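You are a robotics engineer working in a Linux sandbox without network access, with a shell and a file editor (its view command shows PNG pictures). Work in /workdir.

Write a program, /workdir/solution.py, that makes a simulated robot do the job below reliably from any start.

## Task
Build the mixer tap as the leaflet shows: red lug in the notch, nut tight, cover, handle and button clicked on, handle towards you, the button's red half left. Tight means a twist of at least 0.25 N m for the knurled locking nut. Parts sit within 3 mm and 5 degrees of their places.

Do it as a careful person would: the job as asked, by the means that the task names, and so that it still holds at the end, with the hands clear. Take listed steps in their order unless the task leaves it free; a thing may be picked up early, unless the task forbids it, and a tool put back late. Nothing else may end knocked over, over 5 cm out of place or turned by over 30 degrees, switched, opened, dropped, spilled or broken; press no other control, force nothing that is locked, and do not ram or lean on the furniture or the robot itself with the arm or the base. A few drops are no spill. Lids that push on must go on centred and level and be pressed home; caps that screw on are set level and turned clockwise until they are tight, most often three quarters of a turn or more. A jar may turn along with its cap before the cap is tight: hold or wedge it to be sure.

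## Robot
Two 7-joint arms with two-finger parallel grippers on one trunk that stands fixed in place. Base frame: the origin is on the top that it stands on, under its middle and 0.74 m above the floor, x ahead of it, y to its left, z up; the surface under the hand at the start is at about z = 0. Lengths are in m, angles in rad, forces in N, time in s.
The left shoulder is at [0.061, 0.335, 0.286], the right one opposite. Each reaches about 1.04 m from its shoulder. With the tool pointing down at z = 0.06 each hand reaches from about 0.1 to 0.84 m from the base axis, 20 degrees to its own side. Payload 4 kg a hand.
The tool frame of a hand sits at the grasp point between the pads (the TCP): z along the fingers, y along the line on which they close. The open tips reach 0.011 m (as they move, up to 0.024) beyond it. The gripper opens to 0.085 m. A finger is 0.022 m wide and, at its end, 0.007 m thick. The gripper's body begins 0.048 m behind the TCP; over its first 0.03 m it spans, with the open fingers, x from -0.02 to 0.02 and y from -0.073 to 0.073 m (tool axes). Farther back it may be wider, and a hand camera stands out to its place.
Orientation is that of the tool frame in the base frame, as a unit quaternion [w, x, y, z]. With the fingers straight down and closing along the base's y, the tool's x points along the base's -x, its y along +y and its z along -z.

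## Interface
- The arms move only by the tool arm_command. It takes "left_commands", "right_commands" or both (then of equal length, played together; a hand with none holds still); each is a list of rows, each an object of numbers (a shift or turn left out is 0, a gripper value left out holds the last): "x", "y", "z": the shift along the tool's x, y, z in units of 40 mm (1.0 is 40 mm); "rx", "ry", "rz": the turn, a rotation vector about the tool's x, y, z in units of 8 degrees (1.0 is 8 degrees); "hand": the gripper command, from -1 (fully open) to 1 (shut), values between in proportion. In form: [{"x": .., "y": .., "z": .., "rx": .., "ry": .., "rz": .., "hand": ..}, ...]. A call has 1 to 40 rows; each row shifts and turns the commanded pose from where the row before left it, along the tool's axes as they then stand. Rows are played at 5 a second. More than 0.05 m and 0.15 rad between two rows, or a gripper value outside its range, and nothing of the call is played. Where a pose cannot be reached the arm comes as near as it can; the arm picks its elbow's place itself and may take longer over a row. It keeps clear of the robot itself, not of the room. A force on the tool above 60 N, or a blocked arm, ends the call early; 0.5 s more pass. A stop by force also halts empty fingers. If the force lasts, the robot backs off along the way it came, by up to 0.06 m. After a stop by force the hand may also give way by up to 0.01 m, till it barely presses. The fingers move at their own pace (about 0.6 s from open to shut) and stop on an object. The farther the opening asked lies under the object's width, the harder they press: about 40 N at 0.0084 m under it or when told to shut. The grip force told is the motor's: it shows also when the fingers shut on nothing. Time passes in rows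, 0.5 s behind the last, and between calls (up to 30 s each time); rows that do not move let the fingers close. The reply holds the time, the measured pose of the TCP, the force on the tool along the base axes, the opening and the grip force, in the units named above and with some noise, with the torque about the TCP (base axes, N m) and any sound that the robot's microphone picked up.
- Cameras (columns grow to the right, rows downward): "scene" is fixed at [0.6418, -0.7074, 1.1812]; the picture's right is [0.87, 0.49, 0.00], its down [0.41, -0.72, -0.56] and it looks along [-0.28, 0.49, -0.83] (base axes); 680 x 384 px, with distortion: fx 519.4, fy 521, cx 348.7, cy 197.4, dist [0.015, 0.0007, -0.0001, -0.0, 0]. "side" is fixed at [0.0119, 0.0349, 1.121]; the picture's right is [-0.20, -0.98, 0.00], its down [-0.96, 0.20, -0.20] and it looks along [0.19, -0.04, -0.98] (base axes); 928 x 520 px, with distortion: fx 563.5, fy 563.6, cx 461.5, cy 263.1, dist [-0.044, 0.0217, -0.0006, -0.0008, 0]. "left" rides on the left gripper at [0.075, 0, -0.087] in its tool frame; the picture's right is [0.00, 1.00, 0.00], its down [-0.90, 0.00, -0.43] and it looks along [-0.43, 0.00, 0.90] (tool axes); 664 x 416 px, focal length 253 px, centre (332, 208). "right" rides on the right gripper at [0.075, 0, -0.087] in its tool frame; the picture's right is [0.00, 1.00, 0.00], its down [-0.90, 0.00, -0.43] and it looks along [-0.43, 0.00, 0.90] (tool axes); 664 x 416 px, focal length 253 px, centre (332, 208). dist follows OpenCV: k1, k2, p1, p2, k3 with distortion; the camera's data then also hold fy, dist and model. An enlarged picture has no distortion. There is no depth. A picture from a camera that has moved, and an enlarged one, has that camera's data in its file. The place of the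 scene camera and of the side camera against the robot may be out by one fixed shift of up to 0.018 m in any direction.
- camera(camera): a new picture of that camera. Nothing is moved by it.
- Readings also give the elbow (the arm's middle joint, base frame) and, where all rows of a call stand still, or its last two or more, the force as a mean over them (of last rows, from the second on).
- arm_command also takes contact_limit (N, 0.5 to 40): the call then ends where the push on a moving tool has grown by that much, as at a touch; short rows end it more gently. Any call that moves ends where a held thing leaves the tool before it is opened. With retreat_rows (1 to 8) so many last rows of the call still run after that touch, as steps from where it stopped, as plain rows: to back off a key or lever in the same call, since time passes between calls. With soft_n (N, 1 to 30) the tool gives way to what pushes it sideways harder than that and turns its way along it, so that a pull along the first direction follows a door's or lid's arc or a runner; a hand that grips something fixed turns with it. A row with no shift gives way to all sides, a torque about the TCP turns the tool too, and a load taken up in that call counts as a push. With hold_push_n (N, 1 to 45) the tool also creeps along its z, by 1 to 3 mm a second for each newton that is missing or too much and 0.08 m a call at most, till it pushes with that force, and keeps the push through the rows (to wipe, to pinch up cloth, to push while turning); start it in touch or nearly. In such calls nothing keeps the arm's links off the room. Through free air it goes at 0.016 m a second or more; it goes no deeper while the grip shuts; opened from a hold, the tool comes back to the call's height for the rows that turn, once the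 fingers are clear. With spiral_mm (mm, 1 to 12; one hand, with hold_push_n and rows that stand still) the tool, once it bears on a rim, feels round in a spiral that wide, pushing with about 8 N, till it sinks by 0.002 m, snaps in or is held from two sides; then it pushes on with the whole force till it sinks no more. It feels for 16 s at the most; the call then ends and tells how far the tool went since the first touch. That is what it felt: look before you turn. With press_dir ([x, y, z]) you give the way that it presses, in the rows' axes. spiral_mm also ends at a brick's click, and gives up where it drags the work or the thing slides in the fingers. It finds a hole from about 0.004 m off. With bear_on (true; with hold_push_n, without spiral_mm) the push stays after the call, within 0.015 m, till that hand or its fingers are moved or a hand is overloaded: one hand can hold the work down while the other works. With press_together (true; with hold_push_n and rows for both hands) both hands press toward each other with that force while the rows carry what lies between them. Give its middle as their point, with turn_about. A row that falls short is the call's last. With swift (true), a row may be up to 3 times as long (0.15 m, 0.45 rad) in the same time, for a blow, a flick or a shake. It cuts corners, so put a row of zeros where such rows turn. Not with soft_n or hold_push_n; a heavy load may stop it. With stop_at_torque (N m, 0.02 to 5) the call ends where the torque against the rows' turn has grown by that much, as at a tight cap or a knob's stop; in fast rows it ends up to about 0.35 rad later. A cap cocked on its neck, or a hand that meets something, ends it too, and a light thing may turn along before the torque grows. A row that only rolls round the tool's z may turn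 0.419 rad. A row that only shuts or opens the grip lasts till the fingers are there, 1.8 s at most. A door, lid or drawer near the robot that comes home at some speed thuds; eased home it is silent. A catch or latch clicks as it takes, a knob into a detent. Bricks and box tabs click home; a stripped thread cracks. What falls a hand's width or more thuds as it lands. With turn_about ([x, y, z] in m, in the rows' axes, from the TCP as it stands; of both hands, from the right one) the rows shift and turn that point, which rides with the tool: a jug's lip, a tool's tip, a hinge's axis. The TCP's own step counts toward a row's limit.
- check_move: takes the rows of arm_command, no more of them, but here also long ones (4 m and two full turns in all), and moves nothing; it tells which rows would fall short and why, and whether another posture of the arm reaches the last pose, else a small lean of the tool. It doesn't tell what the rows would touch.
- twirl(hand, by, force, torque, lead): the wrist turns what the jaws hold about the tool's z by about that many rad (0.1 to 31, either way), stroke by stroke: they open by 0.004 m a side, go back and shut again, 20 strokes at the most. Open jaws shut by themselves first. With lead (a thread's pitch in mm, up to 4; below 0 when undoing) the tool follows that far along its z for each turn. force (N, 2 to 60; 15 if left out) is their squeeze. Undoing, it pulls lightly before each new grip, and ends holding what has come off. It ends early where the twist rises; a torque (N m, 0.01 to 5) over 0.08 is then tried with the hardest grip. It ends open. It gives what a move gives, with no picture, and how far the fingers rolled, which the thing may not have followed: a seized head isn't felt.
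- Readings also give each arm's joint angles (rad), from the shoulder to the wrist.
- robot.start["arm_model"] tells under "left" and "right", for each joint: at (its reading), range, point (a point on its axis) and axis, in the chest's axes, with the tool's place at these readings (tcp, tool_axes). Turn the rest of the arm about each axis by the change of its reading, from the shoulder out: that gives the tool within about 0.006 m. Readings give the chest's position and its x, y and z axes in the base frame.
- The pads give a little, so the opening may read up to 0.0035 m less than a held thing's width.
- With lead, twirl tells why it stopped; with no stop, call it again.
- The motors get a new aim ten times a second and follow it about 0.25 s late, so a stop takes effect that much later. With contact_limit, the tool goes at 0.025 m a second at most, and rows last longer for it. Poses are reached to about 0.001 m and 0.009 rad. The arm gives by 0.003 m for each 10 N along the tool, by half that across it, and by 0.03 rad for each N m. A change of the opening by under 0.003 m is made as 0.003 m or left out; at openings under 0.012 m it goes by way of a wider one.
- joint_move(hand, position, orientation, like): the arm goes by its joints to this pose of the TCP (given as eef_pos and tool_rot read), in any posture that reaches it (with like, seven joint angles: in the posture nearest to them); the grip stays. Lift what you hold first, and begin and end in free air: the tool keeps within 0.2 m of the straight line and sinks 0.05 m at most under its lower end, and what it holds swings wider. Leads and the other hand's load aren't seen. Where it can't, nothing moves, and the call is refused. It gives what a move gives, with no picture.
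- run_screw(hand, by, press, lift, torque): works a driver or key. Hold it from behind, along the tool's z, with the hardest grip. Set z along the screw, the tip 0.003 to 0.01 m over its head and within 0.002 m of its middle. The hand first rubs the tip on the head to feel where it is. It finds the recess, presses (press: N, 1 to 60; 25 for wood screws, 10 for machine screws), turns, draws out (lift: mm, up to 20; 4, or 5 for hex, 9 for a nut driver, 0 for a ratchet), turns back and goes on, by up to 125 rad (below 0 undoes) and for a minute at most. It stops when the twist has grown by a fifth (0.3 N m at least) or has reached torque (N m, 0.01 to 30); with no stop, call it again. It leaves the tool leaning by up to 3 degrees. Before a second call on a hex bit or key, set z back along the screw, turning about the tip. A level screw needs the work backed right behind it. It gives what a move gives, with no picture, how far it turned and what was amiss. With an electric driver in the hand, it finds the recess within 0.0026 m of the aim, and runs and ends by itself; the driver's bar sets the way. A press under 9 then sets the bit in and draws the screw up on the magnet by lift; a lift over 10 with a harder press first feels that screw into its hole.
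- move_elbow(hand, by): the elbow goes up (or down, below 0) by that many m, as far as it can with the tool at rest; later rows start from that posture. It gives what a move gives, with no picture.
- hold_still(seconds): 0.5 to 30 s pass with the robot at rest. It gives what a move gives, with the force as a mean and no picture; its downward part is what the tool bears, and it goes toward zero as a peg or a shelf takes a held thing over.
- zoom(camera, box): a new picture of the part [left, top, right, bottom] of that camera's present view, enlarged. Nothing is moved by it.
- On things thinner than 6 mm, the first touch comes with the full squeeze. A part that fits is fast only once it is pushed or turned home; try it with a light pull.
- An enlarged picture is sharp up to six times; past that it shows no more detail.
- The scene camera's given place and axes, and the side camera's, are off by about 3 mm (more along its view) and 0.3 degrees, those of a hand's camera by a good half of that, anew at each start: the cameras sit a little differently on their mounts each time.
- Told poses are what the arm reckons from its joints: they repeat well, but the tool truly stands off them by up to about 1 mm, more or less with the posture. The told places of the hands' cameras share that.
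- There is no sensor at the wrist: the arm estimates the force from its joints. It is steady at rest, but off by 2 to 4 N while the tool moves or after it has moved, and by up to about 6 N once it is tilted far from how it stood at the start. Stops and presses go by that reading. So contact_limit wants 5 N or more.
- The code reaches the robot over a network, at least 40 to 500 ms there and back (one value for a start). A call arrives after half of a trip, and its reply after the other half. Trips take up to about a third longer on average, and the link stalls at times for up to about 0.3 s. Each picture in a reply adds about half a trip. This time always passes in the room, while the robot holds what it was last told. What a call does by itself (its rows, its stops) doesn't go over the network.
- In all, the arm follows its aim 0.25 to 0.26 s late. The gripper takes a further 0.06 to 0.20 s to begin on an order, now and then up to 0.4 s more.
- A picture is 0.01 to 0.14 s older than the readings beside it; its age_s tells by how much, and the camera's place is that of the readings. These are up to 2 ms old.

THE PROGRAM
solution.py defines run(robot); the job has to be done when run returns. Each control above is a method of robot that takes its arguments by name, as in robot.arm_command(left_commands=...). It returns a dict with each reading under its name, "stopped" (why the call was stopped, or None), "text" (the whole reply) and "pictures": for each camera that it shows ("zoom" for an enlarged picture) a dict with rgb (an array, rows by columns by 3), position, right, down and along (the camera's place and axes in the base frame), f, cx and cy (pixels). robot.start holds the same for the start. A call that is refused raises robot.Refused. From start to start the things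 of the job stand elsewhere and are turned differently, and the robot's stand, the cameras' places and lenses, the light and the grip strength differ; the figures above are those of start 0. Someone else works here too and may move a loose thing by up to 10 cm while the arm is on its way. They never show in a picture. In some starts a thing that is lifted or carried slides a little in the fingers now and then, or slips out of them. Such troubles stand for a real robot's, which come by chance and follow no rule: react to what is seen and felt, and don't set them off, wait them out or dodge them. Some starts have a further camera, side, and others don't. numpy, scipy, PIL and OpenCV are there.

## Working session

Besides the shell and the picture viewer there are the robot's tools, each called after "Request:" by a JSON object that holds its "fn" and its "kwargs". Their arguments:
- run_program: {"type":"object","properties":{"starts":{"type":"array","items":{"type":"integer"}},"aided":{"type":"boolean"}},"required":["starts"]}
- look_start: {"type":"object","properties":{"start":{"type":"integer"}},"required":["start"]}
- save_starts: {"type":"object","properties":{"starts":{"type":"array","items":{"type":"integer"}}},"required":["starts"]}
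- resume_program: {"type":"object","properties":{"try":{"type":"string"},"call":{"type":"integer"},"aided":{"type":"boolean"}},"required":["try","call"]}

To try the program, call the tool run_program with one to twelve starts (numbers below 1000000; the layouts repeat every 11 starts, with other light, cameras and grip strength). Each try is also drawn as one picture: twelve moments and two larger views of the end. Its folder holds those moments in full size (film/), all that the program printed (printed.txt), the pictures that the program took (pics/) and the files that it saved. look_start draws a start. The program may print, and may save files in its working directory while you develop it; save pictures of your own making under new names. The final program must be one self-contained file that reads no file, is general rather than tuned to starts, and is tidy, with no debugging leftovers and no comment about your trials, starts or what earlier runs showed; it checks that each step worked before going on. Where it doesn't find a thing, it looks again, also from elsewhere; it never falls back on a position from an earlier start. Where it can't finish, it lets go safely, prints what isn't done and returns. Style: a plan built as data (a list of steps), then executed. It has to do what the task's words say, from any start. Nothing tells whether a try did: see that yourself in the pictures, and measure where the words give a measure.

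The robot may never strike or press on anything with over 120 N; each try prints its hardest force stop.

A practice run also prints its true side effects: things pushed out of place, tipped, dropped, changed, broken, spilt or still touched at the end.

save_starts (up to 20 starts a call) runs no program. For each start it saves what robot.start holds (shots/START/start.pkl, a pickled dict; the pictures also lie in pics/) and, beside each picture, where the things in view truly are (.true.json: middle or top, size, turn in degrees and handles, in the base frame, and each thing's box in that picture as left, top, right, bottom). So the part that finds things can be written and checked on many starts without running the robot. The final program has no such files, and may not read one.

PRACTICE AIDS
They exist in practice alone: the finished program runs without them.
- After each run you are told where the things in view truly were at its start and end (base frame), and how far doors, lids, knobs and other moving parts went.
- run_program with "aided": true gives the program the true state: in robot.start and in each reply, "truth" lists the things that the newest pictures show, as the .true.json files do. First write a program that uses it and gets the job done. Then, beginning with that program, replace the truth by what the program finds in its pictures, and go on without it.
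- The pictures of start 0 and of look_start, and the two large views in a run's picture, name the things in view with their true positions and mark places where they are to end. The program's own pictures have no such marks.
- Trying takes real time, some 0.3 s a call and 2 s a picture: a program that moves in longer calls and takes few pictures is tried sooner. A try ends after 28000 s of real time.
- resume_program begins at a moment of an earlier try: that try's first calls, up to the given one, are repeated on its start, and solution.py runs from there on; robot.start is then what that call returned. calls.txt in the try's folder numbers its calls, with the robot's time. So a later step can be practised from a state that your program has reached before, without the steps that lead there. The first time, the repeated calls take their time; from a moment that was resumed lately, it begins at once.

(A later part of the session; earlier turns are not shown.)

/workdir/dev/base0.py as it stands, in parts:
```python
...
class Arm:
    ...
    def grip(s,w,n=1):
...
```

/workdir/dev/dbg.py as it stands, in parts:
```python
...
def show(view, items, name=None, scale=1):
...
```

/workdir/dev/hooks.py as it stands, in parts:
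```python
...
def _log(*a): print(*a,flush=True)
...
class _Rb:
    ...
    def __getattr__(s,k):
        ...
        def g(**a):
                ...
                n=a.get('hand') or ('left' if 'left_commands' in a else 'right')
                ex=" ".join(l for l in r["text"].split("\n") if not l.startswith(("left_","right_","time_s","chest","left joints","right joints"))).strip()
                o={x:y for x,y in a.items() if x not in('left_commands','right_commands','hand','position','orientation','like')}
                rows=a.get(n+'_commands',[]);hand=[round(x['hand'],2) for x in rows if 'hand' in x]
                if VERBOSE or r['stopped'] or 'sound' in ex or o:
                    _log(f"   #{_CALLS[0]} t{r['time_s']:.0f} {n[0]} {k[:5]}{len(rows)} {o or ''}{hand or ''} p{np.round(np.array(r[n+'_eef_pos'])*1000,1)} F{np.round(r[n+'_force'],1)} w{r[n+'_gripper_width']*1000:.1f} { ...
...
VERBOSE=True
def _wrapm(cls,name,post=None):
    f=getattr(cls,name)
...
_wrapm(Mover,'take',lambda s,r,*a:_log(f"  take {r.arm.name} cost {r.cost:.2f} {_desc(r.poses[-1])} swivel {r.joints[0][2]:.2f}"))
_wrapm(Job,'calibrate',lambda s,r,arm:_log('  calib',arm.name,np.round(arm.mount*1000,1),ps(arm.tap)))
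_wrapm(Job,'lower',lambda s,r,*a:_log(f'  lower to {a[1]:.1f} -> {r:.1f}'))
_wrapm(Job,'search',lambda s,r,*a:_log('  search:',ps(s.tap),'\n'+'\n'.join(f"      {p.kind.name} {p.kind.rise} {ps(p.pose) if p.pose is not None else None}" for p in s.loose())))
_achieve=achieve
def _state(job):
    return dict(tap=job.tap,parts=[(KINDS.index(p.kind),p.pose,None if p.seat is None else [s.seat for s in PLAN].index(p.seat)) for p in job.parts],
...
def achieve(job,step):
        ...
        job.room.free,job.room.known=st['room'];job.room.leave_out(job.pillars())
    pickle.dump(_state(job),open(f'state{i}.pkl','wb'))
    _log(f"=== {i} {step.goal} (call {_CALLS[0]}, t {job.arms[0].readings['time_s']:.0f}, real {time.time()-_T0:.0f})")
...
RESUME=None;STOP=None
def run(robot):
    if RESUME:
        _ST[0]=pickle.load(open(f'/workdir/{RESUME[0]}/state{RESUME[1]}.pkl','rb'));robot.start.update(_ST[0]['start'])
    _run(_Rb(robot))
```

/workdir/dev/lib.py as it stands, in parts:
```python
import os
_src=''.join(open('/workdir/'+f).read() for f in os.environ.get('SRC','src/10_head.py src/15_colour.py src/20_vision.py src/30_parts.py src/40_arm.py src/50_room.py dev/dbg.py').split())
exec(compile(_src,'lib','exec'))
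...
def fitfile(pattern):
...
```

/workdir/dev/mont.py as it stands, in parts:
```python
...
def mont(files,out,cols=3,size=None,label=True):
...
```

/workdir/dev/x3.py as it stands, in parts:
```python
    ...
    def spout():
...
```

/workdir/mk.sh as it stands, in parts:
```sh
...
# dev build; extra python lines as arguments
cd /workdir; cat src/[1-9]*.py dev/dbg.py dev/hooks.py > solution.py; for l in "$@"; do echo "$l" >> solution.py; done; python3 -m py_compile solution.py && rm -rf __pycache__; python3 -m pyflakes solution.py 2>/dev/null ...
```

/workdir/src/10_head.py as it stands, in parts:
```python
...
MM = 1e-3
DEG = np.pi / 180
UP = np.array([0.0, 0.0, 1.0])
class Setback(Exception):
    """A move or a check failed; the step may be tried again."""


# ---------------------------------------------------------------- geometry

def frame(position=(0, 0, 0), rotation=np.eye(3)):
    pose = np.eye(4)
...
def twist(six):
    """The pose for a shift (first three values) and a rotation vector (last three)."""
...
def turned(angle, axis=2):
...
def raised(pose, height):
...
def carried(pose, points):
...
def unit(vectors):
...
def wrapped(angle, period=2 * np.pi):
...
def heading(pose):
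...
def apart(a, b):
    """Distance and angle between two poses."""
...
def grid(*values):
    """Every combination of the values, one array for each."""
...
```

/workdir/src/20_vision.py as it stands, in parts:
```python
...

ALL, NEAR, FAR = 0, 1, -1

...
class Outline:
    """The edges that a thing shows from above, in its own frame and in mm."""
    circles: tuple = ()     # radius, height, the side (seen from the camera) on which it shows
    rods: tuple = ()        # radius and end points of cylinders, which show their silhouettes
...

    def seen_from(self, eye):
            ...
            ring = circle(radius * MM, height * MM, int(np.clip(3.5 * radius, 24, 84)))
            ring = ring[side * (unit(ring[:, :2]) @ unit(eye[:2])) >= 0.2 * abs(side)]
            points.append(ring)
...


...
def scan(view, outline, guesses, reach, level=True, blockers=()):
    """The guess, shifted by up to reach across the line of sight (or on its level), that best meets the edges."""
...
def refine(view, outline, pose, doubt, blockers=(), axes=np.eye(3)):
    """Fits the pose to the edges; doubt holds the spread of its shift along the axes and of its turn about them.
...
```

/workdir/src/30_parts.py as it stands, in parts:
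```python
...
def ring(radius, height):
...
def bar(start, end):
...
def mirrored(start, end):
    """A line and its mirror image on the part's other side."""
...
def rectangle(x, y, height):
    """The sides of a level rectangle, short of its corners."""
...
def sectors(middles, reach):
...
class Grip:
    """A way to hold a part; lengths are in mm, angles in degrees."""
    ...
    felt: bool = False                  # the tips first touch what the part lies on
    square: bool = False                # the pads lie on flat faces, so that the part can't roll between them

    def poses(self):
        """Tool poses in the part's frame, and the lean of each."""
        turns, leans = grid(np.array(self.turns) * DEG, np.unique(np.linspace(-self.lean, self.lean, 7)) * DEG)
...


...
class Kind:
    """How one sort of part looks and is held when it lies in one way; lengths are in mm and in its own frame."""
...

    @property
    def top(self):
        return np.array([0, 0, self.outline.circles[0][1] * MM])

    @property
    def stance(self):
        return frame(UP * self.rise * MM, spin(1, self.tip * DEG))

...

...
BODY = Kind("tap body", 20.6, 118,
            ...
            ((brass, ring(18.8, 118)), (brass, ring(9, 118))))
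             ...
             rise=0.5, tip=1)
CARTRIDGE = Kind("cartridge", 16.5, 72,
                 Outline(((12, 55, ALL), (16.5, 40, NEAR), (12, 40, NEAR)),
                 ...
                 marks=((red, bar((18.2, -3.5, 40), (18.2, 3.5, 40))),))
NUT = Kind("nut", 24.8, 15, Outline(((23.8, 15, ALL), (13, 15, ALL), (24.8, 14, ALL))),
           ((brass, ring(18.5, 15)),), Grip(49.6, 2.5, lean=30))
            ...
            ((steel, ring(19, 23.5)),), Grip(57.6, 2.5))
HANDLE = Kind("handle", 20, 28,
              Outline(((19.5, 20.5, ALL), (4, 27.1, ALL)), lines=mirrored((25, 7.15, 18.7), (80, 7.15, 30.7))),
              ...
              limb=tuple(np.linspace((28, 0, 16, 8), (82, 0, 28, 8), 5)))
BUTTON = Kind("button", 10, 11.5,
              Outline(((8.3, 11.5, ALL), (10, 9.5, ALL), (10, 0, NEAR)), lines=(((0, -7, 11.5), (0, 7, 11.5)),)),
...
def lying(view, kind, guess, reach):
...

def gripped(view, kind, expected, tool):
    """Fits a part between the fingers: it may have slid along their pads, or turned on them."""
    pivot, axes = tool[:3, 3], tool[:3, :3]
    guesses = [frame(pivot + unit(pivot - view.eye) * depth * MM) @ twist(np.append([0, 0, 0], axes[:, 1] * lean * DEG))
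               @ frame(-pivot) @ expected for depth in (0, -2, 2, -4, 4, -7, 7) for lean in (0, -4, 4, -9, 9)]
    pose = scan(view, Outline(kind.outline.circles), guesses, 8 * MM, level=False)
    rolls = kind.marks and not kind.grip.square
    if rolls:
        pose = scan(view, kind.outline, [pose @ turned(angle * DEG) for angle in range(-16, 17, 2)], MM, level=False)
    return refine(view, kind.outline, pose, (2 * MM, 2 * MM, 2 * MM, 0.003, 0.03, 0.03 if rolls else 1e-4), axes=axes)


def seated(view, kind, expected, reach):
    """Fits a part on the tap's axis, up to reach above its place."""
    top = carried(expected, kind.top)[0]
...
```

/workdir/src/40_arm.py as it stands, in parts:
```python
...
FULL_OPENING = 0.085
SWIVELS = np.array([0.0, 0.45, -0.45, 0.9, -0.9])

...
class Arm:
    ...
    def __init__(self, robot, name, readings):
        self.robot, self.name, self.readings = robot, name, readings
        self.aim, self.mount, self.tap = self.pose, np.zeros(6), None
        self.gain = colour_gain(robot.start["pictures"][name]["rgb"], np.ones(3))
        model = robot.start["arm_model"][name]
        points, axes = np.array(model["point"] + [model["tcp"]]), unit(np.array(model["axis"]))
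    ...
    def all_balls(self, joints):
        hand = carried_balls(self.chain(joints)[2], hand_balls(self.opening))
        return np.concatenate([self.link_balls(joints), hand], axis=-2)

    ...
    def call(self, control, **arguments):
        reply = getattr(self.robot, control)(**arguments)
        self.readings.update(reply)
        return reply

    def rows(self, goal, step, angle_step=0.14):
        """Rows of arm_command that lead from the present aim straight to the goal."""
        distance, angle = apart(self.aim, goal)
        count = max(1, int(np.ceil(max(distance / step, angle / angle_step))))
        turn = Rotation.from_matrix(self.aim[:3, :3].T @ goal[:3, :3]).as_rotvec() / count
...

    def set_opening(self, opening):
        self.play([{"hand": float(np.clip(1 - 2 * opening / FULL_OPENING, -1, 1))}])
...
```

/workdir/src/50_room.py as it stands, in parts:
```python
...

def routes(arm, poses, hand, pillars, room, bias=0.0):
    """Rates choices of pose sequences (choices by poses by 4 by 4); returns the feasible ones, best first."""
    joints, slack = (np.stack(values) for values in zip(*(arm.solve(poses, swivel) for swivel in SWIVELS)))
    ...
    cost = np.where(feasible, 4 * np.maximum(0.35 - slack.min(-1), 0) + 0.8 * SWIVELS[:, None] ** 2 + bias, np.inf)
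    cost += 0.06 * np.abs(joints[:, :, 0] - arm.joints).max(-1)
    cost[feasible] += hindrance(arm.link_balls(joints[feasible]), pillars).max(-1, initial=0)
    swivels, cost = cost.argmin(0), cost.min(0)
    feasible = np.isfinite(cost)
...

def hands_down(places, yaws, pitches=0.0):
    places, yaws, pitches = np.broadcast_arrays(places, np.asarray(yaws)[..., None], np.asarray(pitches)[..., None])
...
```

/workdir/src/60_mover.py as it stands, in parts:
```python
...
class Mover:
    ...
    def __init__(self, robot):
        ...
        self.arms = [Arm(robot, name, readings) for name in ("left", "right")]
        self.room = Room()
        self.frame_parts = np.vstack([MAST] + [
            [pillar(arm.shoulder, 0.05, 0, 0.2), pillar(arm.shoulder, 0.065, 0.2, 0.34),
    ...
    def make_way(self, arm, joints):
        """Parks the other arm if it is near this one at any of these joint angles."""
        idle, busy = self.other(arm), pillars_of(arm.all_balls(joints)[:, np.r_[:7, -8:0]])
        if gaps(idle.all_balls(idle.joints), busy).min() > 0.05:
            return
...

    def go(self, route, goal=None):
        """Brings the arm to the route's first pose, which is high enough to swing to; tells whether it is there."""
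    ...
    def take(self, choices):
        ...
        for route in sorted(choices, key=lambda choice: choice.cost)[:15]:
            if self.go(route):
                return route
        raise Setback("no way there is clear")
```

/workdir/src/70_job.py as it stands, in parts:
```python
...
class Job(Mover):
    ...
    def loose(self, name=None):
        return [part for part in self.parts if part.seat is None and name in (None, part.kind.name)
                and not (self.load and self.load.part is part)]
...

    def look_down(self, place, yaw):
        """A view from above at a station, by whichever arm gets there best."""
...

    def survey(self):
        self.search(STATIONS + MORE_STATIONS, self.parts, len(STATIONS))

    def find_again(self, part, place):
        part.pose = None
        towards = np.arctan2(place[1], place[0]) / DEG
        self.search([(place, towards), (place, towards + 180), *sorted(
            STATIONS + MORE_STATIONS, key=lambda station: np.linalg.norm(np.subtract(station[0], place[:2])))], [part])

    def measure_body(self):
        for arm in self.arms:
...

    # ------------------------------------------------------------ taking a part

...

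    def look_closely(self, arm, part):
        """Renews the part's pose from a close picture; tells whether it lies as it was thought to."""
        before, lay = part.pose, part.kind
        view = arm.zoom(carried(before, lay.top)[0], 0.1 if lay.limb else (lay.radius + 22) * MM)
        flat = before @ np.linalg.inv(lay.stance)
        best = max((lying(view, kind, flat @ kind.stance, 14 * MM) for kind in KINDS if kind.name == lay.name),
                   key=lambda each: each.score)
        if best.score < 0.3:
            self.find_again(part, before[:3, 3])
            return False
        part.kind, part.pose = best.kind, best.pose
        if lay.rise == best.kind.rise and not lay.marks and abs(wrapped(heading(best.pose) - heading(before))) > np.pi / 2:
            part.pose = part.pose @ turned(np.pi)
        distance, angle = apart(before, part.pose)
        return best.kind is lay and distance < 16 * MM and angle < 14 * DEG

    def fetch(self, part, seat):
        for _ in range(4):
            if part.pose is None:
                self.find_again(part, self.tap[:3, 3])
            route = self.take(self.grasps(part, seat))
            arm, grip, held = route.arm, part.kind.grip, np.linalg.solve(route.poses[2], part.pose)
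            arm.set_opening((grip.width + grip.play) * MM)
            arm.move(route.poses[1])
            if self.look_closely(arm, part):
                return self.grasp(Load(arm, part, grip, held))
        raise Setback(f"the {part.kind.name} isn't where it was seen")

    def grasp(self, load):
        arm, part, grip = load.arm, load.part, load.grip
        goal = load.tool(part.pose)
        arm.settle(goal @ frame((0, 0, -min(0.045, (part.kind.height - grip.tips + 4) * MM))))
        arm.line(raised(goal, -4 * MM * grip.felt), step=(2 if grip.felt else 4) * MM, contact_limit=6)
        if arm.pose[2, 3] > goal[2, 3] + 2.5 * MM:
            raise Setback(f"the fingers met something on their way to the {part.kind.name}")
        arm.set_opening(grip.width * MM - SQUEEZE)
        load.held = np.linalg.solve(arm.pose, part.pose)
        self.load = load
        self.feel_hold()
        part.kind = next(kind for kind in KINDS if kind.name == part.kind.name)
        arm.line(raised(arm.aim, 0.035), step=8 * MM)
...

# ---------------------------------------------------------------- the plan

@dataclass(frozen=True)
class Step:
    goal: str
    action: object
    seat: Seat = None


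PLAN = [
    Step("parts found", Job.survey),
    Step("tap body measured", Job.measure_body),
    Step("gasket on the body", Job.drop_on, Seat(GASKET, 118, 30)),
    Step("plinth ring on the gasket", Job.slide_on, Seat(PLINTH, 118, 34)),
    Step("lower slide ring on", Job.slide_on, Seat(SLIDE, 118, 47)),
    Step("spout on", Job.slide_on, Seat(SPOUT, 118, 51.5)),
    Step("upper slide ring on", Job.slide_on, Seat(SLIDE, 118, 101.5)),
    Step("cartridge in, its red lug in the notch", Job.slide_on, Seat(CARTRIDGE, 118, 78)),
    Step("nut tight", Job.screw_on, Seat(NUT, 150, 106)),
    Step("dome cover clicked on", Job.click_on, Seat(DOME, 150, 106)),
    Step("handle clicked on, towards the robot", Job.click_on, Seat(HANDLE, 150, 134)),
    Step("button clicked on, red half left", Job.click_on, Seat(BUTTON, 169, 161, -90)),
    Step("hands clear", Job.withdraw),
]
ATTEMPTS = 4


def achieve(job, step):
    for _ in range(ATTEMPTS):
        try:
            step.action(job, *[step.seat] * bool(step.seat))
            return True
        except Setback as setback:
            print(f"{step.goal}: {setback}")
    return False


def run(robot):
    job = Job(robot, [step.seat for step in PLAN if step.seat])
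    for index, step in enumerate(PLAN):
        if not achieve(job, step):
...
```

View /workdir/my/m.png

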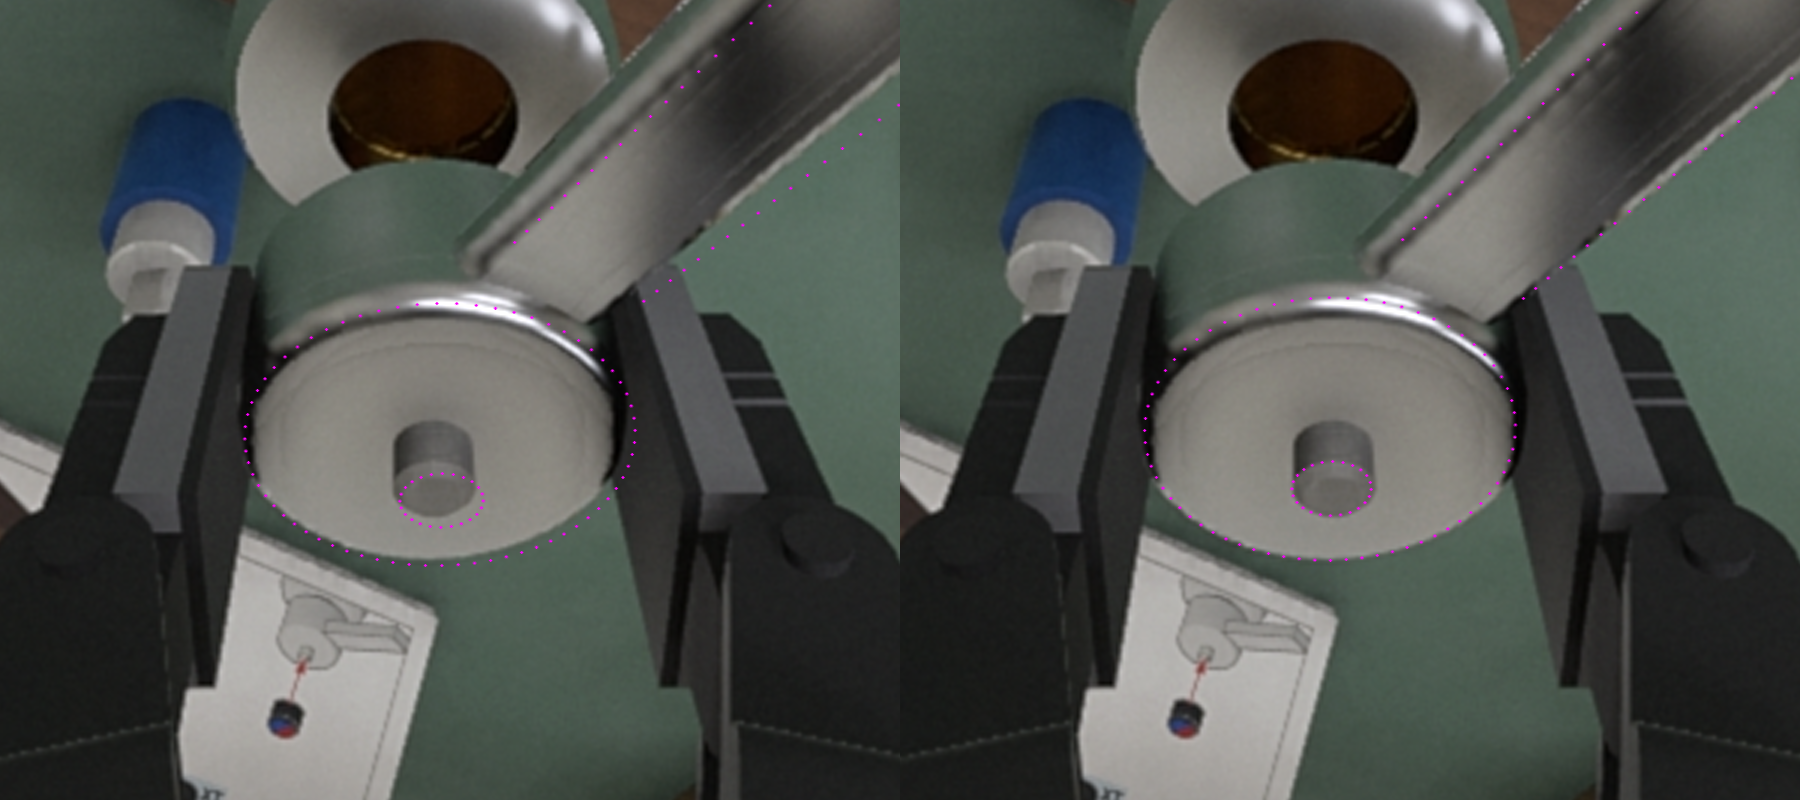

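```bash
cd /workdir && python3 - <<'E'
p='src/20_vision.py';s=open(p).read()
s=s.replace("ALL, NEAR, FAR = 0, 1, -1","ALL, NEAR, FAR = 0, 0.2, -0.6      # arcs of a circle, by the cosine of their ends' angle from the camera's side")
s=s.replace("ring = ring[side * (unit(ring[:, :2]) @ unit(eye[:2])) >= 0.2 * abs(side)]","ring = ring[np.sign(side) * (unit(ring[:, :2]) @ unit(eye[:2])) >= abs(side)]")
s=s.replace("# radius, height, the side (seen from the camera) on which it shows","# radius, height and the arc that shows")
open(p,'w').write(s)
p='src/30_parts.py';s=open(p).read()
s=s.replace('''    square: bool = False                # the pads lie on flat faces, so that the part can't roll between them
''','''    square: bool = False                # the pads lie on flat faces, so that the part can't roll between them
    outline: Outline = None             # what still shows truly, if the fingers hide edges or are mirrored in them
''')
a=s.index('CARTRIDGE = Kind(');b=s.index('NUT = Kind(')
s=s[:a]+'''BARREL = Outline(((12, 55, NEAR), (16.5, 40, NEAR), (12, 40, NEAR)),
                 ((16.5, (0, 0, 3), (0, 0, 39)), (12, (0, 0, 41), (0, 0, 54))))
CARTRIDGE = Kind("cartridge", 16.5, 72,
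                 Outline(((12, 55, ALL), *BARREL.circles[1:]), BARREL.rods, rectangle(4.45, 4.45, 71.2)),
                 ((white, ring(9, 56)), (blue, ring(14.5, 40))),
                 Grip(9, 57, (0, 90, 180, 270), lean=36, square=True, outline=BARREL),
                 marks=((red, bar((18.2, -3.5, 40), (18.2, 3.5, 40))),))
'''+s[b:]
a=s.index('HANDLE = Kind(');b=s.index('BUTTON = Kind(')
s=s[:a]+'''LEVER = mirrored((25, 7.15, 18.7), (80, 7.15, 30.7))
HANDLE = Kind("handle", 20, 28, Outline(((19.5, 20.5, ALL), (4, 27.1, ALL)), lines=LEVER),
              ((steel, ring(12, 22)), (white, ring(1.5, 28))),
              Grip(40, 3.5, sectors((0, 180), 30), lean=30,
                   outline=Outline(((4, 27.1, ALL), (4, 22, NEAR), (19.1, 21.1, FAR), (20, 0.7, NEAR)),
                                   ((4, (0, 0, 22), (0, 0, 27)),), LEVER)),
              marks=((steel, bar((28, 0, 20), (82, 0, 32))),),
              limb=tuple(np.linspace((28, 0, 16, 8), (82, 0, 28, 8), 5)))
'''+s[b:]
a=s.index('def gripped(');b=s.index('def seated(')
s=s[:a]+'''def gripped(view, kind, expected, tool):
    """Fits a part between the fingers: it may have slid along their pads, or turned on them."""
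    outline, axes = kind.grip.outline or kind.outline, tool[:3, :3]
    pivot = tool[:3, 3] + axes[:, 2] * (tip_reach(kind.grip.width * MM) - 7 * MM)
    guesses = [frame(pivot + unit(pivot - view.eye) * depth * MM) @ twist(np.append([0, 0, 0], axes[:, 1] * lean * DEG))
               @ frame(-pivot) @ expected for depth in (0, -2, 2, -4, 4, -7, 7) for lean in (0, -2, 2, -4, 4, -8, 8)]
    pose = scan(view, Outline(outline.circles), guesses, 8 * MM, level=False)
    rolls = kind.marks and not kind.grip.square
    if rolls:
        pose = scan(view, outline, [pose @ turned(angle * DEG) for angle in range(-16, 17, 2)], 0.5 * MM, level=False)
    return refine(view, outline, pose, (2 * MM, 2 * MM, 2 * MM, 0.003, 0.03, 0.03 if rolls else 1e-4), axes=axes)


'''+s[b:]
open(p,'w').write(s)
E
cat > dev/t13.py <<'E'
exec(open('/workdir/dev/lib.py').read())
from mont import mont
ims=[]
for f in sorted(sum([glob.glob(p) for p in sys.argv[1:]],[])):
    d=fitfile(f);v=d['view'];k=KINDS[d['kind']];t=time.time()
    P,q=gripped(v,k,d['guess'],d['tool']);L=lambda X:np.linalg.solve(d['tool'],X)
    print(f[5:],f'q {q:.2f}',np.round((L(P)-L(d['guess']))[:3,3]*1000,1),np.round(Rotation.from_matrix(L(P)[:3,:3]@L(d['guess'])[:3,:3].T).as_rotvec()/DEG,1),f'{time.time()-t:.1f}s')
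    ims.append(show(v,[(k.grip.outline or k.outline,P)]))
mont(ims[:12],'my/m.png',3)
E
python3 dev/t13.py 'runs/020*/f006*.pkl' 'runs/016*/f0[0-3]*gripped*.pkl' 'runs/019*/*gripped*.pkl' 'runs/020*/f012*.pkl'
```

```text
016_start0/f013_gripped_gasket.pkl q 0.61 [ 0.2  0.5 -1.4] [ 0.2 -0.8  0. ] 0.3s
016_start0/f016_gripped_plinth.pkl q 0.84 [-0.1 -0.4 -0.5] [-0.  0.  0.] 0.2s
016_start0/f020_gripped_slide.pkl q 0.76 [ 0.6  0.4 -0.2] [-0.2  0.1 -0. ] 0.3s
016_start0/f024_gripped_spout.pkl q 0.81 [-0.9  0.8  0.5] [-0.1  3.8 -0.3] 0.1s
016_start0/f028_gripped_slide.pkl q 0.75 [ 0.6 -0.3 -0.2] [ 0.1  0.2 -0. ] 0.2s
016_start0/f031_gripped_cartridge.pkl q 0.77 [ 0.1  0.6 -0.4] [-0.2 -0.1  0. ] 0.1s
016_start0/f034_gripped_nut.pkl q 0.60 [ 0.4 -0.7 -0.8] [-0. -0.  0.] 0.2s
016_start0/f037_gripped_dome.pkl q 0.82 [-0.3 -0.3 -0.4] [-0.1  0.1  0. ] 0.1s
016_start0/f038_gripped_dome.pkl q 0.70 [0.4 0.  0.2] [ 0.1 -0.6  0. ] 0.1s
016_start0/f039_gripped_dome.pkl q 0.19 [ 0.1  0.8 -8.6] [-0.   8.1 -0. ] 0.1s
019_start0/f002_gripped_cartridge.pkl q 0.78 [-0.2  0.5 -0.7] [-0.2  0.   0. ] 0.1s
019_start0/f005_gripped_nut.pkl q 0.60 [-0.   0.7 -0.3] [ 0.  -0.1  0. ] 0.2s
020_start0/f006_gripped_handle.pkl q 0.73 [ 1.1 -0.8  0.3] [-0.1 -0.2 -1.7] 0.1s
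020_start0/f012_gripped_button.pkl q 0.66 [-0.1  0.8 -0.2] [-0.   0.1 -0.4] 0.2s
```

```bash
cd /workdir && cp -r src src_old2 && python3 - <<'E'
p='src/10_head.py';s=open(p).read()
s=s.replace('''    """A move or a check failed; the step may be tried again."""
''','''    """A move or a check failed; the step may be tried again."""


class Dropped(Setback):
    """The part isn't in the fingers any more."""
''');open(p,'w').write(s)

p='src/40_arm.py';s=open(p).read()
s=s.replace('''        self.aim, self.mount, self.tap = self.pose, np.zeros(6), None
''','''        self.aim, self.mount, self.tap = self.pose, np.zeros(6), None
        self.cargo, self.clicks = NO_BALLS, 0
''')
s=s.replace('''SWIVELS = np''','''NO_BALLS = np.zeros((0, 4))
SWIVELS = np''')
s=s.replace('''        hand = carried_balls(self.chain(joints)[2], hand_balls(self.opening))
''','''        hand = carried_balls(self.chain(joints)[2], np.vstack([hand_balls(self.opening), self.cargo]))
''')
s=s.replace('''        self.readings.update(reply)
        return reply
''','''        self.readings.update(reply)
        self.clicks += "snap" in reply["text"] or "click" in reply["text"]
        if "left the tool" in (reply["stopped"] or ""):
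            self.aim = self.pose
            raise Dropped("the part slipped out of the fingers")
        return reply
''')
s=s.replace('''    def set_opening(self''','''    def feel_round(self, force):
        """Presses down in a small spiral, till what the hand holds sinks in."""
        self.play([{"z": 0.0}] * 2, hold_push_n=force, spiral_mm=4, press_dir=(-self.aim[2, :3]).tolist())
        self.aim = self.pose

    def twirl(self, angle, pitch, torque):
        """Screws on what the fingers hold; returns why that ended early, or None."""
        stopped = self.call("twirl", hand=self.name, by=angle, lead=pitch, torque=torque)["stopped"]
        self.aim = self.pose
        return stopped

    def set_opening(self''')
open(p,'w').write(s)

p='src/50_room.py';s=open(p).read()
s=s.replace('''def routes(arm, poses, hand, pillars, room, bias=0.0):
    """Rates choices of pose sequences (choices by poses by 4 by 4); returns the feasible ones, best first."""''','''def routes(arm, poses, hand, pillars, room, bias=0.0, cargo=NO_BALLS, start=None):
    """Rates choices of pose sequences (choices by poses by 4 by 4); returns the feasible ones, best first."""
    start = arm.joints if start is None else start''')
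s=s.replace("np.abs(joints[:, :, 0] - arm.joints)","np.abs(joints[:, :, 0] - start)")
a=s.index("    swivels, cost = cost.argmin(0)");b=s.index("def hands_down")
s=s[:a]+'''    joints, cost = joints[cost.argmin(0), np.arange(len(poses))], cost.min(0)
    feasible = np.isfinite(cost)
    spheres = carried_balls(poses[feasible], np.vstack([hand, cargo]))
    cost[feasible] += (hindrance(spheres, pillars) + room.doubt(spheres)).max(-1, initial=0)
    if len(cargo):
        swings = arm.chain(np.linspace(start, joints[feasible, 0], 16, axis=1))[2]
        cost[feasible] += hindrance(carried_balls(swings, cargo), pillars, margin=0.03).max(-1, initial=0)
    return [Route(arm, poses[choice], joints[choice], cost[choice], choice)
            for choice in np.argsort(cost) if np.isfinite(cost[choice])]


'''+s[b:]
open(p,'w').write(s)

p='src/60_mover.py';s=open(p).read()
s=s.replace('''        idle, busy = self.other(arm), pillars_of(arm.all_balls(joints)[:, np.r_[:7, -8:0]])
''','''        spheres = arm.all_balls(joints)
        idle, busy = self.other(arm), pillars_of(spheres[spheres[..., 3] > 5 * MM])
''').replace("def go(self, route, goal=None)","def go(self, route)")
s=s.replace('''        self.room = Room()
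''','''        self.worker, self.room = self.arms[0], Room()
''').replace('''            if self.go(route):
''','''            if self.go(route):
                self.worker = route.arm
''')
open(p,'w').write(s)

p='src/70_job.py';s=open(p).read()
mid=s[s.index("    def look_down(self"):s.index("    def survey(self)")]
cal=s[s.index("    def measure_body(self)"):s.index("    # ------------------------------------------------------------ taking a part")]
open('src/70_scout.py','w').write('''# ---------------------------------------------------------------- knowing where things are

STATIONS = (((0.25, -0.14), 180), ((0.25, -0.14), 0), ((0.27, 0.26), 180), ((0.27, 0.26), 0))
MORE_STATIONS = (((0.2, 0.45), 0), ((0.12, 0.17), 0), ((0.12, -0.17), 0), ((0.25, -0.45), 0), ((0.25, 0.05), 90),
                 ((0.25, 0.05), -90), ((0.42, 0.45), 180), ((0.42, -0.35), 180), ((0.38, 0.05), 180),
                 ((0.0, 0.17), 90), ((0.0, -0.17), -90), ((0.1, 0.55), -90), ((0.1, -0.55), 90))
STATION_HEIGHT = 0.36


@dataclass(frozen=True, eq=False)
class Seat:
    """Where a part goes: the heights of its underside (mm) as it meets the tap and when home, and its turn."""
    kind: Kind
    meets: float
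    home: float
    turn: float = 0
    press: tuple = ()       # for a push fit: the opening of the fingers that press it home, and the height of its face

    def on(self, tap):
        return raised(tap @ turned(self.turn * DEG), self.home * MM)


@dataclass(eq=False)
class Part:
    seat: Seat
    kind: Kind
    pose: np.ndarray = None         # None while it is held or lost
    last_place: np.ndarray = None
    mounted: bool = False
    clicked: bool = False

    @property
    def name(self):
        return self.kind.name

    def lose(self, place):
        self.pose, self.last_place, self.mounted = None, place, False

    def pillars(self):
        if self.pose is None:
            return np.zeros((0, 8))
        ends = carried(self.pose, [(0, 0, 0), (0, 0, self.kind.height * MM)])
        radius = self.kind.radius * MM + np.linalg.norm(np.diff(ends[:, :2], axis=0)) / 2
        return np.vstack([pillar(ends.mean(0), radius, *np.sort(ends[:, 2])),
                          pillars_of(carried_balls(self.pose, self.kind.limb_balls))])


class Scout(Mover):
    """Finds the tap and the parts."""

    def __init__(self, robot, seats):
        super().__init__(robot)
        self.parts, self.tap = {seat: Part(seat, seat.kind) for seat in seats}, None

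    def loose(self):
        return [part for part in self.parts.values() if not part.mounted]

    def pillars(self, but=None, stack=True):
        """The robot's frame, the tap and the parts; without the stack, only the limbs of what is mounted."""
        pillars = [self.frame_parts]
        if self.tap is not None:
            pillars.append(pillar(self.tap[:3, 3], 3 * MM, 0, 0.03, heading(self.tap), (0.052, 0.072)))
            pillars += [pillar(self.tap[:3, 3], BODY.radius * MM, 0, BODY.height * MM)] * stack
        pillars += [part.pillars()[int(part.mounted and not stack):] for part in self.parts.values() if part is not but]
        return np.vstack(pillars)

'''+mid.replace("part.kind.name","part.name")+'''    def survey(self):
        self.search(STATIONS + MORE_STATIONS, self.loose(), len(STATIONS))

    def find_again(self, part):
        place = part.last_place[:2]
        towards = np.arctan2(place[1], place[0]) / DEG
        others = sorted(STATIONS + MORE_STATIONS, key=lambda station: np.linalg.norm(station[0] - place))
        self.search([(place, towards), (place, towards + 180), *others], [part])

'''+cal+'''    def look_closely(self, arm, part):
        """Renews the part's pose from a close picture; tells whether it lies as it was thought to."""
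        before, lay = part.pose, part.kind
        view = arm.zoom(carried(before, lay.top)[0], 0.1 if lay.limb else (lay.radius + 22) * MM)
        flat = before @ np.linalg.inv(lay.stance)
        best = max((lying(view, kind, flat @ kind.stance, 14 * MM) for kind in KINDS if kind.name == lay.name),
                   key=lambda each: each.score)
        if best.score < 0.3:
            part.lose(before[:3, 3])
            return False
        part.kind, part.pose = best.kind, best.pose
        if not lay.marks and abs(wrapped(heading(best.pose) - heading(before))) > np.pi / 2:
            part.pose = part.pose @ turned(np.pi)
        distance, angle = apart(before, part.pose)
        return best.kind is lay and distance < 16 * MM and angle < 14 * DEG

    def stand_over(self, tips, opening, bias=0.0):
        """Sets a hand upright on the tap's axis, with its finger tips at this height."""
        choices = []
        for arm in self.arms:
            tools = hands_down(arm.tap[:3, 3] + UP * (tips + tip_reach(opening)), YAWS)
            choices += routes(arm, np.stack([at_least(tools, CARRY_HEIGHT), tools], axis=1), hand_balls(opening),
                              self.pillars(stack=False), self.room, bias + 0.5 * (arm is not self.worker))
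        route = self.take(choices)
        route.arm.set_opening(opening)
        route.arm.move(raised(route.poses[1], 0.02))
        route.arm.settle(route.poses[1])
        return route.arm

    def inspect(self, part):
        """Finds a part on the tap; returns by how much it stands above its seat (mm) and is turned from it (degrees)."""
        seat, arm = part.seat, self.worker
        above = max(seat.home + seat.kind.height, BODY.height) * MM + 0.05
        self.rise(arm, above)
        for view_number in range(3):
            if view_number:
                arm = self.stand_over(above, FULL_OPENING, 3 * (np.abs(wrapped(YAWS - heading(arm.aim))) < 1))
            expected = seat.on(arm.tap)
            view = arm.zoom(carried(expected, seat.kind.top)[0], 0.09 if seat.kind.limb else 0.045)
            pose, quality = seated(view, seat.kind, expected, 15 * MM)
            excess = (pose[2, 3] - expected[2, 3]) / MM
            if quality > 0.4 and excess > -2.8:
                part.pose = pose
                return excess, wrapped(heading(pose) - heading(expected)) / DEG * bool(seat.kind.marks)
        part.lose(self.tap[:3, 3])
        raise Setback(f"the {part.name} isn't on the tap")


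''')
open('src/80_hands.py','w').write('''# ---------------------------------------------------------------- taking parts and putting them down

SQUEEZE = 12 * MM
LOOK_BACK, HOVER = 70 * MM, 12 * MM
LOWEST_TCP = 0.09       # below this the palm would meet the top of the tap body


@dataclass
class Load:
    """A part in a hand; held is its pose in the tool frame."""
    arm: Arm
    part: Part
    grip: Grip
    held: np.ndarray
    offers: int = 0

    @property
    def pose(self):
        return self.arm.pose @ self.held

    def tool(self, poses):
        return poses @ np.linalg.inv(self.held)


class Handler(Scout):
    """Picks parts up, carries them and lets go of them."""

    def __init__(self, robot, seats):
        super().__init__(robot, seats)
        self.load = None

    def ways_on(self, arm, part, held, turns, start=None):
        """Routes that bring a held part onto the tap at one of the turns: from high above it to its lowest."""
        seat = part.seat
        tools = np.array([arm.tap @ turned(turn) for turn in turns]) @ np.linalg.inv(held)
        lowest = at_least(raised(tools, seat.home * MM), LOWEST_TCP)
        hover = raised(tools, seat.meets * MM + HOVER)
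        poses = np.stack([at_least(raised(hover, 0.04), CARRY_HEIGHT), hover, lowest], axis=1)
        return routes(arm, poses, hand_balls(part.kind.grip.opening), self.pillars(but=part, stack=False), self.room,
                      cargo=carried_balls(held, part.kind.limb_balls), start=start)

    def grasps(self, part):
        """Routes to the part, rated by how well the arm can then also bring it to its seat."""
        grips, leans = part.kind.grip.poses()
        tools = part.pose @ grips
        look = tools @ frame((0, 0, -LOOK_BACK))
        poses = np.stack([at_least(look, CARRY_HEIGHT), look, tools, at_least(tools, CARRY_HEIGHT)], axis=1)
        turns = [part.seat.turn * DEG] if part.kind.marks else YAWS[::4]
        hand, pillars = hand_balls(part.kind.grip.opening), self.pillars(but=part)
        for arm in self.arms:
            for route in routes(arm, poses, hand, pillars, self.room, 3 * np.abs(leans))[:24]:
                for onward in self.ways_on(arm, part, np.linalg.inv(grips[route.choice]), turns, route.joints[-1])[:1]:
                    yield replace(route, cost=route.cost + onward.cost)

    def fetch(self, part):
        for _ in range(4):
            if part.pose is None:
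                self.find_again(part)
            route = self.take(self.grasps(part))
            load = Load(route.arm, part, part.kind.grip, np.linalg.solve(route.poses[2], part.pose))
            load.arm.set_opening(load.grip.opening)
            load.arm.move(route.poses[1])
            if self.look_closely(load.arm, part):
                return self.grasp(load)
        raise Setback(f"the {part.name} isn't where it was seen")

    def grasp(self, load):
        arm, part, grip = load.arm, load.part, load.grip
        goal = load.tool(part.pose)
        arm.settle(goal @ frame((0, 0, -min(0.045, (part.kind.height - grip.tips + 4) * MM))))
        arm.line(raised(goal, -4 * MM * grip.felt), step=(2 if grip.felt else 4) * MM, contact_limit=6)
        if arm.pose[2, 3] > goal[2, 3] + 2.5 * MM:
            raise Setback(f"the fingers met something on their way to the {part.name}")
        arm.set_opening(grip.width * MM - SQUEEZE)
        load.held = np.linalg.solve(arm.pose, part.pose)
        self.load, arm.cargo, part.pose = load, carried_balls(load.held, part.kind.limb_balls), None
        self.feel_hold()
        arm.line(raised(arm.aim, 0.035), step=8 * MM)
        self.feel_hold()

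    def feel_hold(self):
        """Checks by the opening that the part is between the fingers."""
        if not -4.5 * MM < self.load.arm.opening - self.load.grip.width * MM < 3 * MM:
            raise Dropped(f"the {self.load.part.name} isn't in the fingers")

    def look_at_load(self):
        """Renews the part's pose in the hand; returns by how much it had shifted."""
        self.feel_hold()
        load, kind = self.load, self.load.part.seat.kind
        view = load.arm.zoom(carried(load.pose, kind.top)[0], (kind.radius + (24 if kind.limb else 12)) * MM)
        pose, quality = gripped(view, kind, load.pose, load.arm.pose)
        shift = apart(pose, load.pose)[0]
        if quality < 0.35:
            raise Setback(f"the {kind.name} isn't clear to see in the fingers")
        load.held = np.linalg.solve(load.arm.pose, pose)
        return shift

    def let_go(self, mounted):
        load, self.load = self.load, None
        load.arm.cargo = NO_BALLS
        load.part.pose, load.part.mounted = load.part.seat.on(load.arm.tap) if mounted else load.pose, mounted
        load.arm.set_opening(load.grip.opening)

    def set_down(self, reserved=NO_BALLS):
        """Sets the load on bare table, with room for the fingers all round, and away from the reserved balls."""
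        load, kind = self.load, self.load.part.seat.kind
        arm, pillars = load.arm, np.vstack([self.pillars(), pillars_of(reserved)])
        dx, dy, turn = grid(*[np.arange(-0.3, 0.31, 0.03)] * 2, YAWS[::4])
        spots = np.column_stack([load.pose[0, 3] + dx, load.pose[1, 3] + dy, np.zeros(len(dx))])
        space = np.minimum(self.room.gaps(balls(spots, 0)), np.min([beside(spots, each) for each in pillars], axis=0))
        chosen = np.flatnonzero(space > kind.radius * MM + 0.035)
        tools = load.tool(np.array([frame(spots[index]) @ turned(turn[index]) @ kind.stance for index in chosen]))
        bias = 4 * np.hypot(dx, dy)[chosen] + 25 * np.maximum(0.1 - space[chosen], 0)
        route = self.take(routes(arm, np.stack([at_least(tools, CARRY_HEIGHT), tools], axis=1),
                                 hand_balls(load.grip.opening), pillars, self.room, bias, arm.cargo))
        arm.move(raised(route.poses[1], 0.02), step=0.025)
        arm.line(raised(route.poses[1], -6 * MM), step=2 * MM, contact_limit=6)
        load.part.kind = kind
        self.let_go(mounted=False)
        load.part.pose = route.poses[1] @ load.held
        arm.line(arm.aim @ frame((0, 0, -0.04)))

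    def recover(self, setback):
        """After a setback: notes where a dropped part left the hand, and regrips one that didn't go on twice."""
        load = self.load
        if load and isinstance(setback, Dropped):
            over_tap = np.linalg.norm((load.pose - self.tap)[:2, 3]) < 0.015
            self.let_go(mounted=over_tap)
            if not over_tap:
                load.part.lose(load.pose[:3, 3])
        elif load and load.offers > 1:
            self.set_down()


''')
open('src/85_job.py','w').write('''# ---------------------------------------------------------------- building the tap

TIGHT, THREAD_PITCH, THREAD_START = 0.45, 1.5, 114
CLICK_FORCE = 38


class Job(Handler):
    """The steps of the plan; each may be called again after a setback."""

    def offer(self, part):
        """Brings the part to just above where it meets the tap; returns its place there at height zero."""
        if self.load is None:
            self.fetch(part)
        load, seat = self.load, part.seat
        load.offers += 1
        turns = [seat.turn * DEG] if seat.kind.marks else YAWS
        route = self.take(self.ways_on(load.arm, part, load.held, turns))
        self.feel_hold()
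        place = load.arm.tap @ turned(turns[route.choice])
        load.arm.move(raised(route.poses[1], 5 * MM), step=0.025)
        for _ in range(3):
            shift = self.look_at_load()
            load.arm.settle(load.tool(raised(place, (seat.meets + 5) * MM)))
            if shift < 2 * MM:
                break
        return place

    def lower(self, place, height, force, step=2 * MM):
        """Lowers the load to the height (mm) or till it meets this force; returns the height that it came to."""
        load = self.load
        load.arm.line(load.tool(raised(place, height * MM)), step=step, contact_limit=force)
        return (load.pose[2, 3] - place[2, 3]) / MM

    def enter(self, place, height, slack):
        """Lowers the load to within slack of the height (mm); where it bears on a rim, feels for the way in."""
        load = self.load
        if self.lower(place, height - 2, 7) > height + slack:
            load.arm.feel_round(7)
            reached = load.pose[2, 3] - place[2, 3]
            if reached / MM > height + slack:
                raise Setback(f"the {load.part.name} doesn't go on")
            load.held = np.linalg.solve(load.arm.pose, raised(place, reached))

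    def confirm(self, part, height=2.5, turn=3.5):
        excess, twisted = self.inspect(part)
        if excess > height or abs(twisted) > turn:
            raise Setback(f"the {part.name} sits {excess:.0f} mm high and {twisted:.0f} degrees round")

    def drop_on(self, part):
        """For the ring that is held by its wall: it is let go on the rim and slides down by itself."""
        if not part.mounted:
            self.lower(self.offer(part), part.seat.meets - 2.5, 6, MM)
            self.let_go(mounted=True)
        self.confirm(part)

    def slide_on(self, part):
        if not part.mounted:
            place, load, seat = self.offer(part), self.load, part.seat
            deepest = max(seat.home + (1.5 - load.grip.tips if load.grip.tips < 0 else -2),
                          (LOWEST_TCP - load.tool(place)[2, 3]) / MM)
            self.enter(place, seat.meets - 7, 2)
            if deepest < seat.meets - 12:
                self.lower(place, deepest, 12, 4 * MM)
            self.let_go(mounted=True)
        self.confirm(part, height=4 if part.kind.limb else 2.5)

    def clear_below(self, spout):
        """Puts aside the parts that would be out of reach under the mounted spout."""
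        limb = carried_balls(spout.seat.on(self.tap), spout.kind.limb_balls)
        if self.load:
            self.set_down(limb)
        for part in self.loose():
            if part is not spout and part.pose is None:
                self.find_again(part)
            if part is not spout and np.linalg.norm(limb[:, :2] - part.pose[:2, 3], axis=1).min() < 0.065:
                self.fetch(part)
                self.set_down(limb)

    def key_in(self, part):
        """For the cartridge: where its lug lands on the rim, it is tried a little to either side."""
        if not part.mounted:
            place, seat = self.offer(part), part.seat
            self.enter(place, seat.meets - 10, 3)
            for turn in (0, 4, -4, 8, -8):
                self.load.arm.move(self.load.tool(raised(place @ turned(turn * DEG), (seat.home + 12) * MM)), step=4 * MM)
                if self.lower(place @ turned(turn * DEG), seat.home - 3, 8) < seat.home + 3.5:
                    break
            else:
                raise Setback("the lug doesn't find the notch")
            self.let_go(mounted=True)
        self.confirm(part)

    def screw_on(self, part):
        if not part.mounted:
            self.enter(self.offer(part), THREAD_START - 2, 5)
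            self.let_go(mounted=True)
        excess, _ = self.inspect(part)
        arm = self.stand_over((part.seat.home + excess + NUT.grip.tips) * MM, NUT.grip.opening)
        stopped = arm.twirl(31, THREAD_PITCH, TIGHT) or arm.twirl(12, THREAD_PITCH, TIGHT)
        self.confirm(part, height=1.8)
        if "torque asked" not in (stopped or ""):
            raise Setback(f"the nut isn't tight: {stopped or 'it keeps turning'}")

    def click_on(self, part):
        seat, clicks = part.seat, sum(arm.clicks for arm in self.arms)
        if not part.mounted:
            self.enter(self.offer(part), seat.home - 1, 4.5)
            self.let_go(mounted=True)
        excess, _ = self.inspect(part)
        opening, face = seat.press
        arm = self.stand_over((seat.home + excess + face + 5) * MM, opening * MM)
        arm.line(raised(arm.aim, -(max(excess, 0) + 22) * MM), step=MM, contact_limit=CLICK_FORCE)
        part.clicked |= sum(arm.clicks for arm in self.arms) > clicks
        self.confirm(part)
        if not part.clicked:
            raise Setback(f"the {part.name} didn't click")

    def withdraw(self):
        if self.load:
            self.set_down()
        for arm in self.arms:
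            self.rise(arm)


''')
open('src/90_plan.py','w').write('''# ---------------------------------------------------------------- the plan

@dataclass(frozen=True)
class Step:
    goal: str
    action: object
    seat: Seat = None


SPOUT_SEAT = Seat(SPOUT, 118, 51.5)
PLAN = [
    Step("parts found", Job.survey),
    Step("tap body measured", Job.measure_body),
    Step("gasket on the body", Job.drop_on, Seat(GASKET, 118, 30)),
    Step("plinth ring on the gasket", Job.slide_on, Seat(PLINTH, 118, 34)),
    Step("lower slide ring on", Job.slide_on, Seat(SLIDE, 118, 47)),
    Step("room made for the spout", Job.clear_below, SPOUT_SEAT),
    Step("spout on", Job.slide_on, SPOUT_SEAT),
    Step("upper slide ring on", Job.slide_on, Seat(SLIDE, 118, 101.5)),
    Step("cartridge in, its red lug in the notch", Job.key_in, Seat(CARTRIDGE, 118, 80)),
    Step("nut tight", Job.screw_on, Seat(NUT, 140, 108)),
    Step("dome cover clicked on", Job.click_on, Seat(DOME, 135, 108, press=(34, 23.5))),
    Step("handle clicked on, towards the robot", Job.click_on, Seat(HANDLE, 152, 137, press=(16, 22))),
    Step("button clicked on, red half left", Job.click_on, Seat(BUTTON, 165, 159, -90, press=(0, 11.5))),
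    Step("hands clear", Job.withdraw),
]
ATTEMPTS = 6


def achieve(job, step):
    """Tries the step till its checks pass; tells whether they did."""
    setback = None
    for _ in range(ATTEMPTS):
        try:
            if setback:
                job.recover(setback)
            step.action(job, *([job.parts[step.seat]] if step.seat else []))
            return True
        except Setback as trouble:
            setback = trouble
            print(f"{step.goal}: {trouble}")
    return False


def run(robot):
    job = Job(robot, [step.seat for step in PLAN if step.seat])
    for index, step in enumerate(PLAN):
        if not achieve(job, step):
            left = PLAN[index:-1] if achieve(job, PLAN[-1]) else PLAN[index:]
            print("Not done: " + "; ".join(step.goal for step in left))
            return
    print("The tap is built.")
''')
import os;os.remove('src/70_job.py')
p='src/30_parts.py';s=open(p).read()
s=s.replace('''    def poses(self):
''','''    @property
    def opening(self):
        return (self.width + self.play) * MM

    def poses(self):
''');open(p,'w').write(s)

p='dev/hooks.py';s=open(p).read()
s=s.replace("_wrapm(Job,'calibrate'","_wrapm(Scout,'calibrate'").replace("_wrapm(Job,'search'","_wrapm(Scout,'search'")
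a=s.index("def _state(job)");b=s.index("    pickle.dump(_state(job)")
s=s[:a]+'''_wrapm(Scout,'inspect',lambda s,r,p:_log(f'  inspect {p.name} {r[0]:.1f} mm {r[1]:.1f} deg'))
def _state(job):
    return dict(tap=job.tap,parts=[(KINDS.index(p.kind),p.pose,p.last_place,p.mounted,p.clicked) for p in job.parts.values()],
        arms=[(a.mount,a.tap,a.gain) for a in job.arms],worker=job.arms.index(job.worker),room=(job.room.free,job.room.known),start={k:job.robot.start[k] for k in('arm_model','pictures')})
def achieve(job,step):
    _JOB[0]=job;i=PLAN.index(step)
    if RESUME and i<RESUME[1]: return True
    if RESUME and i==RESUME[1]:
        st=_ST[0];job.tap=st['tap'];job.worker=job.arms[st['worker']]
        for p,(k,*r) in zip(job.parts.values(),st['parts']): p.kind=KINDS[k];p.pose,p.last_place,p.mounted,p.clicked=r
        for a,x in zip(job.arms,st['arms']): a.mount,a.tap,a.gain=x
        job.room.free,job.room.known=st['room'];job.room.leave_out(job.pillars())
'''+s[b:]
s=s.replace("def _wrapm(cls,name,post=None):","def _wrapm(cls,name,post=None):")
s=s.replace("pickle.dump(_state(job),open(f'state{i}.pkl','wb'))","import gzip;pickle.dump(_state(job),gzip.open(f'state{i}.pkl','wb',1))").replace("_ST[0]=pickle.load(open(f'/workdir/{RESUME[0]}/state{RESUME[1]}.pkl','rb'))","import gzip;_ST[0]=pickle.load(gzip.open(f'/workdir/{RESUME[0]}/state{RESUME[1]}.pkl','rb'))")
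s=s.replace("if VERBOSE or r['stopped']","if 'heard' in ex and not _TRUTH.get('k'): _TRUTH['k']=1;_log([k for k in r if not k.startswith(('left','right'))])\n                if VERBOSE or r['stopped']")
s=s.replace('''.strip()
''','''.strip().replace("the force on the tool changed by as much as was asked; the commanded pose now lies on the row's line, as far along as the tool got","TOUCH")
''',1)
open(p,'w').write(s)
E
./mk.sh; df -h /workdir | tail -1; du -sh runs
```

```text
/dev/vda        252G  2.8G   79G   4% /
1.2G	runs
```

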